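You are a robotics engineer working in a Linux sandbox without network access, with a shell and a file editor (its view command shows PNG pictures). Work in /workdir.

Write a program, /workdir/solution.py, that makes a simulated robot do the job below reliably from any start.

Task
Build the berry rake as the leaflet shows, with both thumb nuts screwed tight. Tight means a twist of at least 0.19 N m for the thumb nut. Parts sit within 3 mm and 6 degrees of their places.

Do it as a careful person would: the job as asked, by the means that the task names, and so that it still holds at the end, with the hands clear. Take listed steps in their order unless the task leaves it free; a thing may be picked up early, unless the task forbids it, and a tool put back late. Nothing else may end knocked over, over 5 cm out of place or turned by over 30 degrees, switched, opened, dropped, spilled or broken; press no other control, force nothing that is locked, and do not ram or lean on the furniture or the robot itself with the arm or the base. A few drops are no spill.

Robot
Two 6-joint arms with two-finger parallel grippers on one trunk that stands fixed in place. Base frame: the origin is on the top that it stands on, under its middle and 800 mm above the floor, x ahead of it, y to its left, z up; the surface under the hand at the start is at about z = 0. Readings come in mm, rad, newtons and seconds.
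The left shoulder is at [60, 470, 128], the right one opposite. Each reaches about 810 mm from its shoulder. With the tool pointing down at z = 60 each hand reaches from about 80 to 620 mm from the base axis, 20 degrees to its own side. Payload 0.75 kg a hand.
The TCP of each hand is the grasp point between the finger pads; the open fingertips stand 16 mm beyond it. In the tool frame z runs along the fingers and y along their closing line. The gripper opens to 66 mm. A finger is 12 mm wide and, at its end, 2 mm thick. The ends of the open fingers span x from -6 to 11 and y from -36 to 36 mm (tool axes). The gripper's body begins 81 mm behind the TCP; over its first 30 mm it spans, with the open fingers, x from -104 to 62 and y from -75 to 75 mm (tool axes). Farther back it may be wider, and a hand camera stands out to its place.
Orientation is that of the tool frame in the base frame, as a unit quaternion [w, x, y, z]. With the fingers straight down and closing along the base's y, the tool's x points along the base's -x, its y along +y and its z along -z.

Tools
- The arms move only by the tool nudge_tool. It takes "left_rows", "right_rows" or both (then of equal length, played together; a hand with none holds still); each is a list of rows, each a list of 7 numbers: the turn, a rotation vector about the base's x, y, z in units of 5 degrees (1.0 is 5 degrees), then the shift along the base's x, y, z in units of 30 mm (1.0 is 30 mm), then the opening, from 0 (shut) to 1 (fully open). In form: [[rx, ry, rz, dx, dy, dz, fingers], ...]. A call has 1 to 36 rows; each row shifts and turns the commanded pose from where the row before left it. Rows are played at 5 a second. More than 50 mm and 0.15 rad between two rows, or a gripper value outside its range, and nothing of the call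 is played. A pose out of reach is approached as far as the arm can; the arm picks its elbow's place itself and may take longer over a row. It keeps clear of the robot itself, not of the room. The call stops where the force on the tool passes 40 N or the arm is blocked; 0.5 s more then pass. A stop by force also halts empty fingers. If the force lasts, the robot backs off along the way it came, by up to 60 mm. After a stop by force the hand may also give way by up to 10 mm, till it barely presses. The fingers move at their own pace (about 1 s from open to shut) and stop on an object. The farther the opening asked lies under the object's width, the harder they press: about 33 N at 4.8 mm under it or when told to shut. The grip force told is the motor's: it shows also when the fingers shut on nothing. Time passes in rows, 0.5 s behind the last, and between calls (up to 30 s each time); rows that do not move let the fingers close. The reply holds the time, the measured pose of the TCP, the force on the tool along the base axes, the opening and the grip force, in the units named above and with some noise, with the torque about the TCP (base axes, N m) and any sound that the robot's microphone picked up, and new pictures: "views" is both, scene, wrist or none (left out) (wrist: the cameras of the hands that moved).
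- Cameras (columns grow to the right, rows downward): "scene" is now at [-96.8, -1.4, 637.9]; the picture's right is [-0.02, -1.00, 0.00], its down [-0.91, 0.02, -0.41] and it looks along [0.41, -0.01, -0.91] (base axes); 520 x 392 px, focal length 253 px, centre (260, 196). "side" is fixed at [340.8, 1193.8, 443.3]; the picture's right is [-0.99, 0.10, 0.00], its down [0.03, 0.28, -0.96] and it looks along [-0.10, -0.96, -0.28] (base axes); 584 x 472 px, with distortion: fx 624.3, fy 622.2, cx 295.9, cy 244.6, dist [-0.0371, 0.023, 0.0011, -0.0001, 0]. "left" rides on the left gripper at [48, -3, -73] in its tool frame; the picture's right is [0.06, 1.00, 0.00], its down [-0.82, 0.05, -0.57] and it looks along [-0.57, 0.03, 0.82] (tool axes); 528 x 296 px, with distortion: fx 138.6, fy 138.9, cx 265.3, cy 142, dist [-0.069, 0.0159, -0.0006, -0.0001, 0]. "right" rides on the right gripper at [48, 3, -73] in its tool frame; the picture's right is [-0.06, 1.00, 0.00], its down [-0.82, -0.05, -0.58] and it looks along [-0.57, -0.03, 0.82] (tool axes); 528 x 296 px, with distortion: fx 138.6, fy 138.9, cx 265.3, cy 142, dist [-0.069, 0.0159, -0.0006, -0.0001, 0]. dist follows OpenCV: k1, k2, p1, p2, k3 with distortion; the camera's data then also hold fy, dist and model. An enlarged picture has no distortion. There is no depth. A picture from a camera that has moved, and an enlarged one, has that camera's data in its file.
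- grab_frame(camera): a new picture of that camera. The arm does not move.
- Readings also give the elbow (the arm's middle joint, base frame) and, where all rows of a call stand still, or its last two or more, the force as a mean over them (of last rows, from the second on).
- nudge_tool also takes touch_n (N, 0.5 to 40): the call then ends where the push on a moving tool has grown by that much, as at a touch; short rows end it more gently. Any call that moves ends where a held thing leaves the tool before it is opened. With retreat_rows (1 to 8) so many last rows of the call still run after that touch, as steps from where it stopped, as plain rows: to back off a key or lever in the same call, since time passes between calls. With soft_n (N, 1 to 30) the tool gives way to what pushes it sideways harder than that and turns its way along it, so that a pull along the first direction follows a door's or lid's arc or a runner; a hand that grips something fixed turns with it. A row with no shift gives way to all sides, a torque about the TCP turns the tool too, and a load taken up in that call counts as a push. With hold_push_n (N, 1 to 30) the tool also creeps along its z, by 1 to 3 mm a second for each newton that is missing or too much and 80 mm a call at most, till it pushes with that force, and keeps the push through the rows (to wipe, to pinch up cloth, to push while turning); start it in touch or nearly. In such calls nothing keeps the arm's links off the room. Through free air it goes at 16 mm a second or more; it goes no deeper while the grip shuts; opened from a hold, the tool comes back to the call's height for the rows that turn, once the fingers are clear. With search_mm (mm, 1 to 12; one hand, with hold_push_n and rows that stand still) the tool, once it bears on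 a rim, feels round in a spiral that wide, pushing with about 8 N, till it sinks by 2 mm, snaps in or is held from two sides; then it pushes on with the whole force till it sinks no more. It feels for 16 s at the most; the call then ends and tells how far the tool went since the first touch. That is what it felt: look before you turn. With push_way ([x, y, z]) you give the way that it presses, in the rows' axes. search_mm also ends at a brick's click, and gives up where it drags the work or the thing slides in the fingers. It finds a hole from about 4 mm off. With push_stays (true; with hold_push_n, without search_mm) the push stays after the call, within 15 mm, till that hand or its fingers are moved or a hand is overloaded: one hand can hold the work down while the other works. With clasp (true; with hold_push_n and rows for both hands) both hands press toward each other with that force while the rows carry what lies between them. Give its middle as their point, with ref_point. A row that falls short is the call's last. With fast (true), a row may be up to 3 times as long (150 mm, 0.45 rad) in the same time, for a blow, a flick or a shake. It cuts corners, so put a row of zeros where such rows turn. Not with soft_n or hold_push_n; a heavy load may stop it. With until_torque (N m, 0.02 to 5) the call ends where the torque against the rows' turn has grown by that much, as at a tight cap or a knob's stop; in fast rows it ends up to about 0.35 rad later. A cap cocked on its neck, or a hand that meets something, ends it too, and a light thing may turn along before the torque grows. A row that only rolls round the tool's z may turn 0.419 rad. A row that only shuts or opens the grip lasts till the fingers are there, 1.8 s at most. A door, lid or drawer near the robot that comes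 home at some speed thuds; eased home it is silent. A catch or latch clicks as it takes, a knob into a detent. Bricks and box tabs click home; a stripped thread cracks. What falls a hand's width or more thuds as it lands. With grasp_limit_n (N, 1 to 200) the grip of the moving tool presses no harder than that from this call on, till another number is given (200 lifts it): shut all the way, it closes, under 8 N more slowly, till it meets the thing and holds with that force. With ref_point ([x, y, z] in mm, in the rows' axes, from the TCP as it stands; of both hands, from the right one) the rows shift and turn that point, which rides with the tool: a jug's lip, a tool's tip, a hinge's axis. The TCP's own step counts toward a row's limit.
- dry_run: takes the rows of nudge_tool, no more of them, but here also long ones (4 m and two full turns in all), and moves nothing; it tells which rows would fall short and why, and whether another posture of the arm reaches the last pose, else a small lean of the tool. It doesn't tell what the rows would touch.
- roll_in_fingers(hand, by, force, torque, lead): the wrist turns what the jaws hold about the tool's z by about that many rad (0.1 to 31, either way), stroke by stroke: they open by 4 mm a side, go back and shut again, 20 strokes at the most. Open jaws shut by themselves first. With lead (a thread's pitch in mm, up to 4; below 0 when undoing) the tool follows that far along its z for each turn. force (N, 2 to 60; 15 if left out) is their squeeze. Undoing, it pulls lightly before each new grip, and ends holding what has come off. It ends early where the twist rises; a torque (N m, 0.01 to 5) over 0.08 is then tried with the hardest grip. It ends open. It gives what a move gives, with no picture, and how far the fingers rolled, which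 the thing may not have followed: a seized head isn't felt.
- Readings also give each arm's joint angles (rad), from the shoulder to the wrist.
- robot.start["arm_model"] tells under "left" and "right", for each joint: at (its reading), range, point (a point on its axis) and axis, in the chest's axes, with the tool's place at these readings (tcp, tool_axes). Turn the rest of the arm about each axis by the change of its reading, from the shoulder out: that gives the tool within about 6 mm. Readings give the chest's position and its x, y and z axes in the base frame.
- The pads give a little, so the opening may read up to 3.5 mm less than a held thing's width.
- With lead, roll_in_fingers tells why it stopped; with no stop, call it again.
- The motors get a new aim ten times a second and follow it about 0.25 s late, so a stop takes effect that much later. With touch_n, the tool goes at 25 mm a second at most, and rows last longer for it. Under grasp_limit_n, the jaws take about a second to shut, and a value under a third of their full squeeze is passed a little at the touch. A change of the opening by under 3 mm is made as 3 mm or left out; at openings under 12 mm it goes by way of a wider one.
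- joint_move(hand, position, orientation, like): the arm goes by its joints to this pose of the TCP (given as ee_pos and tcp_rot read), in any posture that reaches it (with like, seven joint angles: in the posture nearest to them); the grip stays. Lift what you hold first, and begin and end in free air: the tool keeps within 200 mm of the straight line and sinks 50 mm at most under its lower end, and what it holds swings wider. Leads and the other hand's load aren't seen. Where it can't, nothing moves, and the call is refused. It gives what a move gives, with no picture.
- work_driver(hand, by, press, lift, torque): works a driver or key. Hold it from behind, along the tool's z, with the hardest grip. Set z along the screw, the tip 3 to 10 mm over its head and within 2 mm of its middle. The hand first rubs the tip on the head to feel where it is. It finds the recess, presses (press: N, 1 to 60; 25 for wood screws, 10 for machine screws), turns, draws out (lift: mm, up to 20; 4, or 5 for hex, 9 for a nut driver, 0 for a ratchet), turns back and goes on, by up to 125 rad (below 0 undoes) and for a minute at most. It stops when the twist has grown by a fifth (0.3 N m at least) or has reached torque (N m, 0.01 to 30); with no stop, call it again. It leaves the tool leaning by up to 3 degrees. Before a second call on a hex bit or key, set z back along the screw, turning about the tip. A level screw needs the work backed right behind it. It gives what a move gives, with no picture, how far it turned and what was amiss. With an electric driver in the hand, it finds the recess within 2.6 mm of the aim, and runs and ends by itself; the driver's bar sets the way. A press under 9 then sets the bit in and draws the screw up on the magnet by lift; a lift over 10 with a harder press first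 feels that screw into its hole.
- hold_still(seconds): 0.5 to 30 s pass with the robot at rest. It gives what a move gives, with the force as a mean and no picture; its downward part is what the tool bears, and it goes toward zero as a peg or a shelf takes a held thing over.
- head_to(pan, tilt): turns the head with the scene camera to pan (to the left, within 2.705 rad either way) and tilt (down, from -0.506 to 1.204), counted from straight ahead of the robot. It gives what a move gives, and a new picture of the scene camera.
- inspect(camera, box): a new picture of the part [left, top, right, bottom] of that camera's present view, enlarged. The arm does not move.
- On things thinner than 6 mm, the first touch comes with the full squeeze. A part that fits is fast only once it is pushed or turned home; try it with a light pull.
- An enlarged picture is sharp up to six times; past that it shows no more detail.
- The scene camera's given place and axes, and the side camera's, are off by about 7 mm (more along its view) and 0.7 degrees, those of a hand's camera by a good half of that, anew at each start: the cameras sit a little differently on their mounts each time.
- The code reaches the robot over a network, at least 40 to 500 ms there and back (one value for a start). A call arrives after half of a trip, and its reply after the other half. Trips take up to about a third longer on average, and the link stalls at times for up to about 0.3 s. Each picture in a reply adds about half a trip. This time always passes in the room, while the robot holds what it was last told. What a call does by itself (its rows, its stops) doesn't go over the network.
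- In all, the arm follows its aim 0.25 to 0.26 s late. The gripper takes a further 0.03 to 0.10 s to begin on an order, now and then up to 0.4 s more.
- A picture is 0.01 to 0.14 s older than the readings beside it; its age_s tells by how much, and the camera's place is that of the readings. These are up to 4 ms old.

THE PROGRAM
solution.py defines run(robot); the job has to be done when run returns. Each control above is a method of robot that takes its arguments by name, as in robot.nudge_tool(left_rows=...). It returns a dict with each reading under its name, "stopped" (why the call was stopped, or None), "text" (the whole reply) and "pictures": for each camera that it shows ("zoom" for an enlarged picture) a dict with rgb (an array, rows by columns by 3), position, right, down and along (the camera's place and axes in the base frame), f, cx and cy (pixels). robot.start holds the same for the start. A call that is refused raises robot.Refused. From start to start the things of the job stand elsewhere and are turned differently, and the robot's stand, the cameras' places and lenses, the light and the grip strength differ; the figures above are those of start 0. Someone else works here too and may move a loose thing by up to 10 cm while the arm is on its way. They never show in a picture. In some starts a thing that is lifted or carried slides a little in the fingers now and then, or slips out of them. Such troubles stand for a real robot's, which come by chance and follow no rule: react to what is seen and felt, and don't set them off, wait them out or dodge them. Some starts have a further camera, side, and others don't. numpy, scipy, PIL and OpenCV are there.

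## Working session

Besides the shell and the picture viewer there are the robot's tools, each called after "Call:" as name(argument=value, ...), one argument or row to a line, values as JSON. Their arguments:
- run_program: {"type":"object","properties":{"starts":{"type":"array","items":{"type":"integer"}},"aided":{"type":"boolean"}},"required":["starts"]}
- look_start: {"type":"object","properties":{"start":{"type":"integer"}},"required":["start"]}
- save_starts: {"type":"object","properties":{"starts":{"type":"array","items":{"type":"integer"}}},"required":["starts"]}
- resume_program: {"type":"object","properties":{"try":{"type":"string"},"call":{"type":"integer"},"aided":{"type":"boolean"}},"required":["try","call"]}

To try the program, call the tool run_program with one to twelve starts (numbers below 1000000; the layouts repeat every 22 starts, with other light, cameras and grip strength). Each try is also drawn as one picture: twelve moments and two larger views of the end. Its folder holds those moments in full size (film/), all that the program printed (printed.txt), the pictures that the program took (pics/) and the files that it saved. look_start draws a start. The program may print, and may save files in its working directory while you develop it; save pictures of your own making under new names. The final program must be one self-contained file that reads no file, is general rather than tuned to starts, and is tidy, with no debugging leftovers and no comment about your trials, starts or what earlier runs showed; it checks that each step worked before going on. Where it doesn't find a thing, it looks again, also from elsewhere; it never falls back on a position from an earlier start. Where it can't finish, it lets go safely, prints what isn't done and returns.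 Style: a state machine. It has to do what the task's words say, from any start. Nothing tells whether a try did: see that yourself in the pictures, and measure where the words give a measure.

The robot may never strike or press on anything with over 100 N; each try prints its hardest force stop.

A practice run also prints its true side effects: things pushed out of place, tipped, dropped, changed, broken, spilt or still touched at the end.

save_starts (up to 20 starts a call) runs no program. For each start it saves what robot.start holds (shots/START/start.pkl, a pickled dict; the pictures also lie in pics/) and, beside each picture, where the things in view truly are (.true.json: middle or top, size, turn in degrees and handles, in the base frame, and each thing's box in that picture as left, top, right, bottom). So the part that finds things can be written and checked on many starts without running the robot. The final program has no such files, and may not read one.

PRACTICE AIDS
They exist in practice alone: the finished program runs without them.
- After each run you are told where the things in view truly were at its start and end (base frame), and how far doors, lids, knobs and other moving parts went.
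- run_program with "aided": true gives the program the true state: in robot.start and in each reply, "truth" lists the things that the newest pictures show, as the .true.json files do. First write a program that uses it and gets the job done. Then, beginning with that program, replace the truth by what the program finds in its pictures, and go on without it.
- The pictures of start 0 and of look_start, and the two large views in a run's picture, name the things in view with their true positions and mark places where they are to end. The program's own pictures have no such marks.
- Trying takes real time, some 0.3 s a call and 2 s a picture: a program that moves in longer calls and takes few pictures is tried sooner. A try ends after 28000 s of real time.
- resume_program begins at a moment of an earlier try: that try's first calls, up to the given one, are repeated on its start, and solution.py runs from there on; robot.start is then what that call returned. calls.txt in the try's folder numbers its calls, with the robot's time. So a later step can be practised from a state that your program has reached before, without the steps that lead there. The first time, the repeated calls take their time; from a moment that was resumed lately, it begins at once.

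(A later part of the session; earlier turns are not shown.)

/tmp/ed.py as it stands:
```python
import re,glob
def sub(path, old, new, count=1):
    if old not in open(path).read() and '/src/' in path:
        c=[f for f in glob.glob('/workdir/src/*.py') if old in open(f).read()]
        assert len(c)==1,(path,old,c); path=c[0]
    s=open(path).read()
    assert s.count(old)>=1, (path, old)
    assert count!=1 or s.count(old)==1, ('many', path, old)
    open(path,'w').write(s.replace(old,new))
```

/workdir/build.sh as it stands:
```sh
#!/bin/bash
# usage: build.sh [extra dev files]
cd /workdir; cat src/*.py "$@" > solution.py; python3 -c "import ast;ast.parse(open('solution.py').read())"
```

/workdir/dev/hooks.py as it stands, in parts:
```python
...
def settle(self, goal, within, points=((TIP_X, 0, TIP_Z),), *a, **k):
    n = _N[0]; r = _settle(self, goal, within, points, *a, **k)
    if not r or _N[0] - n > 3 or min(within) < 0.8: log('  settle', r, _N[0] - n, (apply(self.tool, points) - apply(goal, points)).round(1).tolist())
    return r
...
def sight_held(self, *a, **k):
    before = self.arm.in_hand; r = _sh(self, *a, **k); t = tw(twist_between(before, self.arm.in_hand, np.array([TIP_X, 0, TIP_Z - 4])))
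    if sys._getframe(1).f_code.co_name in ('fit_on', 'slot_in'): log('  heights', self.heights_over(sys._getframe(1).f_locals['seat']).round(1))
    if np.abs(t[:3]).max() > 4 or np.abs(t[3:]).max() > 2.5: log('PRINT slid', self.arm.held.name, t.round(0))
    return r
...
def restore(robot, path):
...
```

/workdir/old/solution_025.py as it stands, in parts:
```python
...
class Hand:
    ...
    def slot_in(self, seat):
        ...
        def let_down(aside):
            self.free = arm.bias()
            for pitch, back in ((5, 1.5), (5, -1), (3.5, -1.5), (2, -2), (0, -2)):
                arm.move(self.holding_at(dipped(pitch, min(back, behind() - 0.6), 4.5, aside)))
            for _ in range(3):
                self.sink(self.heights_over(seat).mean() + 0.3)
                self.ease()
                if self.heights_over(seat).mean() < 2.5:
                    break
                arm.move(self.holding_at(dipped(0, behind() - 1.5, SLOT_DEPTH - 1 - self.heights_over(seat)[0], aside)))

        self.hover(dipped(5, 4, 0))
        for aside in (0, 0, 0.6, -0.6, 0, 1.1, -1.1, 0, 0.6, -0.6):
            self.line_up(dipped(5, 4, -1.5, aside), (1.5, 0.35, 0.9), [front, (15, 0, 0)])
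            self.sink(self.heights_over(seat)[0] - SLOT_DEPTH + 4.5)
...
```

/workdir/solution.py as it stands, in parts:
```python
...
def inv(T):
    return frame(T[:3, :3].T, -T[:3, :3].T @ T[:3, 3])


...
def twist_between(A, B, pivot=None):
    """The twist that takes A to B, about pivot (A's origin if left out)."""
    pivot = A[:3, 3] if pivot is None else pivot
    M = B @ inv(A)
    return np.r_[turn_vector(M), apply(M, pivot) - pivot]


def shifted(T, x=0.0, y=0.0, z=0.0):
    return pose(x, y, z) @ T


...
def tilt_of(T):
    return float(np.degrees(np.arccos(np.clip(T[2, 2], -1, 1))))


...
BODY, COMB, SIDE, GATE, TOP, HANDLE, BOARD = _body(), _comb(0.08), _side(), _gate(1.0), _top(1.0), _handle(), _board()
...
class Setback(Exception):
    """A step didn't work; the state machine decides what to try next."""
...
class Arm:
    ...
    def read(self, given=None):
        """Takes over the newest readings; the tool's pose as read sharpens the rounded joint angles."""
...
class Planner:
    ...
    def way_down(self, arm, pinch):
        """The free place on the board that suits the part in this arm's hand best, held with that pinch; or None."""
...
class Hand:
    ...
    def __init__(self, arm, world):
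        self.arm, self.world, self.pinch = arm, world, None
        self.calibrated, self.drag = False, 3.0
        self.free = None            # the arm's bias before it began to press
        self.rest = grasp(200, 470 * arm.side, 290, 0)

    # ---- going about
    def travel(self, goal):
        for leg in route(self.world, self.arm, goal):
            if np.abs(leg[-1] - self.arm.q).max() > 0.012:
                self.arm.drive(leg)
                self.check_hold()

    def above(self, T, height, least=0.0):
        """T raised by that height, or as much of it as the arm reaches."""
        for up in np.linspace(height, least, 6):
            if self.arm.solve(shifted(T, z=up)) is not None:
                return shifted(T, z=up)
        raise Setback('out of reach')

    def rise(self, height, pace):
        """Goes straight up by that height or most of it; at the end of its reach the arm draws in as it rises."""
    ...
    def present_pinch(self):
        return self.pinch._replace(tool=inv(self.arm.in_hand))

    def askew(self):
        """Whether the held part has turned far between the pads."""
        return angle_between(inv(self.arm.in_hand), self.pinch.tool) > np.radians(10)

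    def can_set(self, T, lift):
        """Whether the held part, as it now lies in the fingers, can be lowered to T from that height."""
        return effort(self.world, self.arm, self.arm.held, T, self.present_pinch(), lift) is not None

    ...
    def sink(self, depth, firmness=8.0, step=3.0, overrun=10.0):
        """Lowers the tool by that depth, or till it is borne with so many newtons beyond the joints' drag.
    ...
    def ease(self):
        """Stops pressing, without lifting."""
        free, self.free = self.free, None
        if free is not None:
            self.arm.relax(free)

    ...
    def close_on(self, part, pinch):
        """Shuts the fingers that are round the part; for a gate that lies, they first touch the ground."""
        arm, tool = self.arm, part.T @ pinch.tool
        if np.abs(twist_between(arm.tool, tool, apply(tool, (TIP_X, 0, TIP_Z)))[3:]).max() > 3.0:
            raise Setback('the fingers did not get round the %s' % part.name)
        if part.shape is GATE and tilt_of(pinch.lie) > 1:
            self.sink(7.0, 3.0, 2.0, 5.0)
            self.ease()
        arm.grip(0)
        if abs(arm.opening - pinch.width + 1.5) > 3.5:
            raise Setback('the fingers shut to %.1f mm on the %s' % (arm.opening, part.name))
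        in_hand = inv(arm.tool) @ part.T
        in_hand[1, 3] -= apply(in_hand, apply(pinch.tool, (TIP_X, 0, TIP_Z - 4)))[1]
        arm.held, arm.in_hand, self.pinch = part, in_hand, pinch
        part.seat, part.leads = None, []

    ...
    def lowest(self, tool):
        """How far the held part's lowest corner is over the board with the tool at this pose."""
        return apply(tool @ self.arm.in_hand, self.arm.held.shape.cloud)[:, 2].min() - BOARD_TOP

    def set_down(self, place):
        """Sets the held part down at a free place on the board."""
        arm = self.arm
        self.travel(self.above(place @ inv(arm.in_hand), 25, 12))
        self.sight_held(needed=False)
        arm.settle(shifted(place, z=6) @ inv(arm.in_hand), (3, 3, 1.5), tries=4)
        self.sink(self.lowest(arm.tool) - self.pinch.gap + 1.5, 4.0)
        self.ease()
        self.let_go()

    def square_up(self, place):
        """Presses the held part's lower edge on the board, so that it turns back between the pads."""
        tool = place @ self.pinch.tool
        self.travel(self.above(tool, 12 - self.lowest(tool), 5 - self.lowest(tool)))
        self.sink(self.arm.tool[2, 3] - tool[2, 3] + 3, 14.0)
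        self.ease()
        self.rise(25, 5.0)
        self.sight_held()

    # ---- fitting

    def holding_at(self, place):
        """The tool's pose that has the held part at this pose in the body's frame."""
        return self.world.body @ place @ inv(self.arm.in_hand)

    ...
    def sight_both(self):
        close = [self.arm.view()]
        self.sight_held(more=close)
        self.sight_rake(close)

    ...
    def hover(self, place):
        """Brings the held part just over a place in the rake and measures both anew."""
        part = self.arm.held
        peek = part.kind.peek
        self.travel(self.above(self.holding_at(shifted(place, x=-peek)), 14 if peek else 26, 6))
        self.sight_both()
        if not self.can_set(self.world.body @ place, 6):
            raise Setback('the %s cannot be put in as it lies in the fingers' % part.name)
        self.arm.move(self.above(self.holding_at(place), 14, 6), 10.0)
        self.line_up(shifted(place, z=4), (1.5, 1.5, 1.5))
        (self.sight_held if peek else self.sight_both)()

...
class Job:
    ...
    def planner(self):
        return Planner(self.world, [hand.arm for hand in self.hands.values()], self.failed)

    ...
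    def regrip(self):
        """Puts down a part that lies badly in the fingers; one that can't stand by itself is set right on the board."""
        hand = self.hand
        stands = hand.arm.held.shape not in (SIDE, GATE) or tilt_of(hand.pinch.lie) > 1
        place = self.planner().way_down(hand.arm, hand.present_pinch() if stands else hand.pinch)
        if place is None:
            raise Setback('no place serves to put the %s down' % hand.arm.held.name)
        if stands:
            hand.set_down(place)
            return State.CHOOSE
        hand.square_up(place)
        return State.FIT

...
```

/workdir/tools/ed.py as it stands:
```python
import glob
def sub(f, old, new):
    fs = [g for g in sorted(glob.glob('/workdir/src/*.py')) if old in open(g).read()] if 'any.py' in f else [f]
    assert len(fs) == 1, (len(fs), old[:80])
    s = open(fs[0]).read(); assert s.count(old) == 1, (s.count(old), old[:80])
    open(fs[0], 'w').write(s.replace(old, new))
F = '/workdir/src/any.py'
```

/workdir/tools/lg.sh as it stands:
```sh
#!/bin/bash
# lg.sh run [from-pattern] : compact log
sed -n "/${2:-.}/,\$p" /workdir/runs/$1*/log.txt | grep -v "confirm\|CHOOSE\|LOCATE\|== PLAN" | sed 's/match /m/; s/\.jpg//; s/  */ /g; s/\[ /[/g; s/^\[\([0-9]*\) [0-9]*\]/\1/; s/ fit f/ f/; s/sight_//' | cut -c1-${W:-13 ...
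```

```bash
cd /workdir && cat tools/mt.py; python3 tools/mt.py 041_start114 3 0.45 62 64 68 73 74 85; grep -n "SIDE" src/30_kinds.py | head -20
```

```text
import sys,glob
from PIL import Image, ImageDraw
# mt.py run cols scale numbers...
run,cols,s=sys.argv[1],int(sys.argv[2]),float(sys.argv[3])
d=glob.glob(f'/workdir/runs/{run}*')[0]
fs=[glob.glob(f'{d}/f{int(n):03d}_*')[0] if n.isdigit() else glob.glob(f'{d}/{n}')[0] for n in sys.argv[4:]]
ims=[Image.open(f).convert('RGB') for f in fs]; ims=[i.resize((int(i.width*s),int(i.height*s)),Image.LANCZOS) for i in ims]
w=max(i.width for i in ims);h=max(i.height for i in ims)
W=Image.new('RGB',(w*cols,h*((len(ims)+cols-1)//cols)))
for k,(i,f) in enumerate(zip(ims,fs)):
    ImageDraw.Draw(i).text((3,3),f.split('/')[-1][:-4],fill=(255,0,255)); W.paste(i,(w*(k%cols),h*(k//cols)))
W.save('/tmp/o.png')
105:    'side': Kind(SIDE, ('red',), side_pinches(), SIDE_TONGUE, SLOT_DEPTH, 0.4,
149:        homes = zip(('near side', 'far side', 'gate', 'top', 'handle'), SIDE_HOMES + (GATE_HOME, TOP_HOME, HANDLE_HOME))
```

View /tmp/o.png

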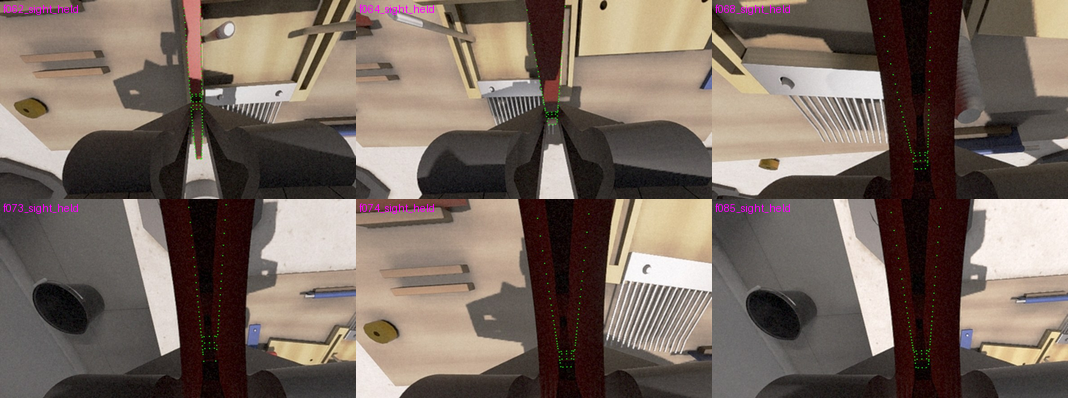

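```bash
cd /workdir && cat > /tmp/e3.py <<'EOF'
exec(open('/workdir/tools/ed.py').read())
sub(F, '''        self.travel(self.above(self.holding_at(shifted(place, x=-peek)), 14 if peek else 26, 6))
        self.sight_both()
        if not self.can_set(self.world.body @ place, 6):
            raise Setback('the %s cannot be put in as it lies in the fingers' % part.name)
''', '''        for _ in range(3):
            expected = self.holding_at(place)
            self.travel(self.above(self.holding_at(shifted(place, x=-peek)), 14 if peek else 26, 6))
            self.sight_both()
            if not self.can_set(self.world.body @ place, 6):
                raise Setback('the %s cannot be put in as it lies in the fingers' % part.name)
            change = twist_between(expected, self.holding_at(place))
            if np.linalg.norm(change[3:]) < 12 and np.linalg.norm(change[:3]) < np.radians(10):
                break
''')
sub(F, '''        self.sight_held(needed=False)
        arm.settle(shifted(place, z=6) @ inv(arm.in_hand), (3, 3, 1.5), tries=4)
        self.sink(self.lowest(arm.tool) - self.pinch.gap + 1.5, 4.0)
''', '''        seen = self.sight_held(needed=False)
        if seen:
            arm.settle(shifted(place, z=6) @ inv(arm.in_hand), (3, 3, 1.5), tries=4)
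        self.sink(self.lowest(arm.tool) - self.pinch.gap + (1.5 if seen else 12), 4.0)
''')
sub(F, '''        tool = place @ self.pinch.tool
        self.travel(self.above(tool, 12 - self.lowest(tool), 5 - self.lowest(tool)))
        self.sink(self.arm.tool[2, 3] - tool[2, 3] + 3, 14.0)
        self.ease()
        self.rise(25, 5.0)
        self.sight_held()
''', '''        tool = place @ self.pinch.tool
        self.vain_presses += 1
        self.travel(self.above(tool, 12 - self.lowest(tool), 5 - self.lowest(tool)))
        self.sink(self.arm.tool[2, 3] - tool[2, 3] + 3, 14.0)
        self.ease()
        self.rise(25, 5.0)
        self.sight_held()
        if not self.askew():
            self.vain_presses = 0
''')
sub(F, '''        self.free = None            # the arm's bias before it began to press
''', '''        self.free = None            # the arm's bias before it began to press
        self.vain_presses = 0       # how often in a row the held part has not come square
''')
sub(F, '''        arm.held, arm.in_hand, self.pinch = part, in_hand, pinch
''', '''        arm.held, arm.in_hand, self.pinch, self.vain_presses = part, in_hand, pinch, 0
''')
sub(F, '''        """Puts down a part that lies badly in the fingers; one that can't stand by itself is set right on the board."""
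        hand = self.hand
        stands = hand.arm.held.shape not in (SIDE, GATE) or tilt_of(hand.pinch.lie) > 1
        place = self.planner().way_down(hand.arm, hand.present_pinch() if stands else hand.pinch)
        if place is None:
            raise Setback('no place serves to put the %s down' % hand.arm.held.name)
        if stands:
''', '''        """Puts down a part that lies badly in the fingers; one that can't stand is pressed square, if that works."""
        hand = self.hand
        release = hand.arm.held.shape not in (SIDE, GATE) or tilt_of(hand.pinch.lie) > 1 or hand.vain_presses >= 2
        place = self.planner().way_down(hand.arm, hand.present_pinch() if release else hand.pinch)
        if place is None:
            raise Setback('no place serves to put the %s down' % hand.arm.held.name)
        if release:
''')
EOF
python3 /tmp/e3.py; ./build.sh dev/hooks.py; python3 tools/unused.py; awk 'length>120' src/*.py; python3 -c "import ast;ast.parse(open('/workdir/solution.py').read())"
```

```text
import time
import os
def restore 2724
local restore start 2727
local restore Refused 2727
def survey 2392
def choose 2406
def locate 2414
def hand_over 2475
def verify 2502
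def screw 2508
def retighten 2524
def recover 2532
def regrip 2550
def give_up 2563
def finish 2584
arg __getattr__ s 2728
2771 lines; over 120: 23 over 130: 18 over 140 17
```

```bash
cd /workdir && ls dev tools; grep -l "restore(" dev/*.py | head; ls runs/041_start114/state_*; cat build.sh
```

```text
dev:
ba.py
dr.py
dr2.py
drop.py
dv.py
e1.py
e2.py
e3.py
e4.py
e5.py
flip1.py
flip2.py
flip3.py
hooks.py
lag.py
lib0.py
models_param.py
off.py
pl.py
resc.py
resc2.py
rt.py
rt2.py
rt3.py
self1.py
self2.py
self3.py
sp.py
sp2.py
t_ident.py
t_plan.py
x.py
x1.py
x2.py
x3.py

tools:
ed.py
gs.sh
lg.sh
matches.py
mont.py
mt.py
nt.py
nuts.py
rd.py
slides.py
sm.sh
unused.py
yw.py
dev/drop.py
dev/hooks.py
dev/off.py
dev/x1.py
dev/x2.py
dev/x3.py
runs/041_start114/state_125.pkl
runs/041_start114/state_127.pkl
runs/041_start114/state_134.pkl
runs/041_start114/state_145.pkl
runs/041_start114/state_174.pkl
runs/041_start114/state_176.pkl
runs/041_start114/state_182.pkl
runs/041_start114/state_199.pkl
runs/041_start114/state_210.pkl
runs/041_start114/state_217.pkl
runs/041_start114/state_230.pkl
runs/041_start114/state_236.pkl
runs/041_start114/state_248.pkl
runs/041_start114/state_254.pkl
runs/041_start114/state_267.pkl
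runs/041_start114/state_273.pkl
runs/041_start114/state_285.pkl
runs/041_start114/state_291.pkl
runs/041_start114/state_303.pkl
runs/041_start114/state_309.pkl
runs/041_start114/state_321.pkl
runs/041_start114/state_327.pkl
runs/041_start114/state_339.pkl
runs/041_start114/state_345.pkl
runs/041_start114/state_358.pkl
runs/041_start114/state_364.pkl
runs/041_start114/state_377.pkl
runs/041_start114/state_383.pkl
runs/041_start114/state_397.pkl
runs/041_start114/state_403.pkl
runs/041_start114/state_74.pkl
runs/041_start114/state_77.pkl
runs/041_start114/state_99.pkl
#!/bin/bash
# usage: build.sh [extra dev files]
cd /workdir; cat src/*.py "$@" > solution.py; python3 -c "import ast;ast.parse(open('solution.py').read())"
```

```bash
cd /workdir && cat dev/x3.py | head -20; cat > dev/x4.py <<'EOF'


def run(robot):
    job, state = restore(robot, '/workdir/runs/041_start114/state_210.pkl')
    job.run(state)
EOF
./build.sh dev/hooks.py dev/x4.py
```

```text
def run(robot):
    job, _ = restore(robot, '/workdir/runs/027_start65/state_436.pkl')
    hand = job.hands['right']; arm = hand.arm; nut = job.fitted(job.step)
    arm.aim, arm.slack, arm.order = arm.chain(arm.q)[0], np.zeros(6), 0
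    arm.grip(hand.ROUND_NUT)
    _print(hand.tighten(nut, 9))
```

Call:
resume_program(
  try="041_start114",
  call=210,
)

```text
start 114: the program ran to its end; ended at 1883 s after 1114 calls; force stops 0; side effects: none; picture: runs/042_start114/film.png
truly, at the start (base frame, mm): steel comb middle [263.0, 95.0, 20.0], turned -90.0 degrees; red side middle [383.0, 185.0, 41.0], turned -90.0 degrees; red side middle [328.0, 185.0, 41.0], turned -90.0 degrees; blue gate middle [223.0, -205.0, 30.0], turned -90.0 degrees; top board middle [363.0, -227.0, 28.0], turned -90.0 degrees; rake handle middle [346.0, -355.0, 42.0], turned 0.0 degrees; thumb nut middle [160.0, 129.0, 8.0], turned 149.0 degrees; thumb nut middle [278.0, 242.0, 21.0], turned -70.0 degrees; rake body middle [330.0, -55.0, 62.0], turned -90.0 degrees; rake parts board middle [298.0, -55.0, 15.0], turned -90.0 degrees; berry rake leaflet middle [525.0, -155.0, 133.0], turned -90.0 degrees; pouch top middle [519.0, 343.0, 127.0]; mycorrhizae pouch middle [459.0, 378.0, 54.0], turned -121.0 degrees; worm castings sack middle [643.0, 229.0, 106.0], turned -125.0 degrees; potting scoop middle [231.0, 488.0, 21.0], turned -85.0 degrees; sack top middle [704.0, 205.0, 332.0]
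truly, at the end (base frame, mm): steel comb middle [286.0, -69.0, 30.0], turned -107.0 degrees; red side middle [348.0, -20.0, 51.0], turned -16.0 degrees; red side middle [311.0, -145.0, 51.0], turned -16.0 degrees; blue gate middle [342.0, -83.0, 60.0], turned -107.0 degrees; top board middle [361.0, -91.0, 84.0], turned -106.0 degrees; rake handle middle [375.0, -95.0, 118.0], turned -106.0 degrees; thumb nut middle [389.0, -48.0, 103.0], turned -75.0 degrees; thumb nut middle [361.0, -144.0, 102.0], turned -157.0 degrees; small spray bottle middle [270.0, -485.0, 112.0], turned 110.0 degrees; potting scoop middle [231.0, 488.0, 21.0], turned -85.0 degrees; ball of twine middle [335.0, 530.0, 35.0], turned -90.0 degrees; mycorrhizae pouch middle [459.0, 378.0, 54.0], turned -121.0 degrees; plant label middle [328.0, 635.0, 1.0], turned -90.0 degrees; pouch top middle [519.0, 343.0, 127.0]; measuring jug middle [475.0, 640.0, 73.0], turned 0.0 degrees
[1324] the rake is built and both nuts are tight
```

```bash
cd /workdir && W=170 tools/lg.sh 042_start114 | grep "PRINT\|== " | grep -v "VERIFY" | sed -n 1,45p; ./build.sh dev/hooks.py
```

```text
210 == RECOVER 
216 == REGRIP 
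231 PRINT regrip: the near side does not show in the fingers
231 == RECOVER 
238 == REGRIP 
252 PRINT regrip: the near side does not show in the fingers
252 == RECOVER 
259 == REGRIP 
288 == PICK near side right cost 0.3 lean 0 yaw 180 ->[331.13 -164.03 23. ] tilt 1
309 == FIT 
337 PRINT slid near side [-0. -2. -0. -3. -0. -1.]
341 PRINT the near side sits 0.9 mm and 0.5 degrees off its place
346 == PICK far side left cost 2.5 lean 15 yaw 90 ->[351.87 -35.62 23.08] tilt 0
359 == FIT 
397 PRINT the far side sits 1.0 mm and 0.2 degrees off its place
401 == PICK gate right cost 0.0 lean 0 yaw 90 ->[350.45 -101.5 72.8 ] tilt 0
413 == FIT 
441 PRINT the gate sits 1.2 mm and 0.5 degrees off its place
443 == PICK top right cost 3.8 lean 0 yaw 90 ->[371.77 -104.3 85.05] tilt 0
459 == FIT 
483 PRINT slid top [-0. 20. -0. -3. -0. 1.]
513 PRINT slid top [-0. 21. 1. 4. 0. -3.]
563 PRINT fit: the top does not show in the fingers
563 == RECOVER 
569 == REGRIP 
573 PRINT slid top [0. 9. -1. 1. 0. -2.]
585 == PICK top right cost 8.1 lean 0 yaw 102 ->[372.66 -103.97 79. ] tilt 1
595 == FIT 
627 PRINT the top sits 0.8 mm and 0.5 degrees off its place
630 == PICK handle right cost 0.0 lean 0 yaw 90 ->[387.07 -106.12 88.89] tilt 0
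640 == FIT 
678 PRINT the handle sits 1.0 mm and 0.3 degrees off its place
682 == PICK first nut left cost 4.9 lean 0 yaw 33 ->[243.77 21.55 13. ] tilt 0
692 == SET_DOWN 
709 == PICK first nut right cost 4.6 lean 0 yaw 90 ->[379.84 -155.95 94.88] tilt 0
722 == FIT 
751 PRINT the first nut sits 0.7 mm and 0.1 degrees off its place
751 == SCREW 
986 PRINT the right nut is tight, -0.1 mm over its place
989 == PICK second nut left cost 5.2 lean 0 yaw -26 ->[243.77 21.55 13. ] tilt 1
998 == SET_DOWN 
1013 == PICK second nut right cost 5.3 lean 0 yaw 90 ->[397.68 -51.8 94.92] tilt 0
1026 == FIT 
1058 PRINT the second nut sits 0.8 mm and 0.1 degrees off its place
1058 == SCREW 
```

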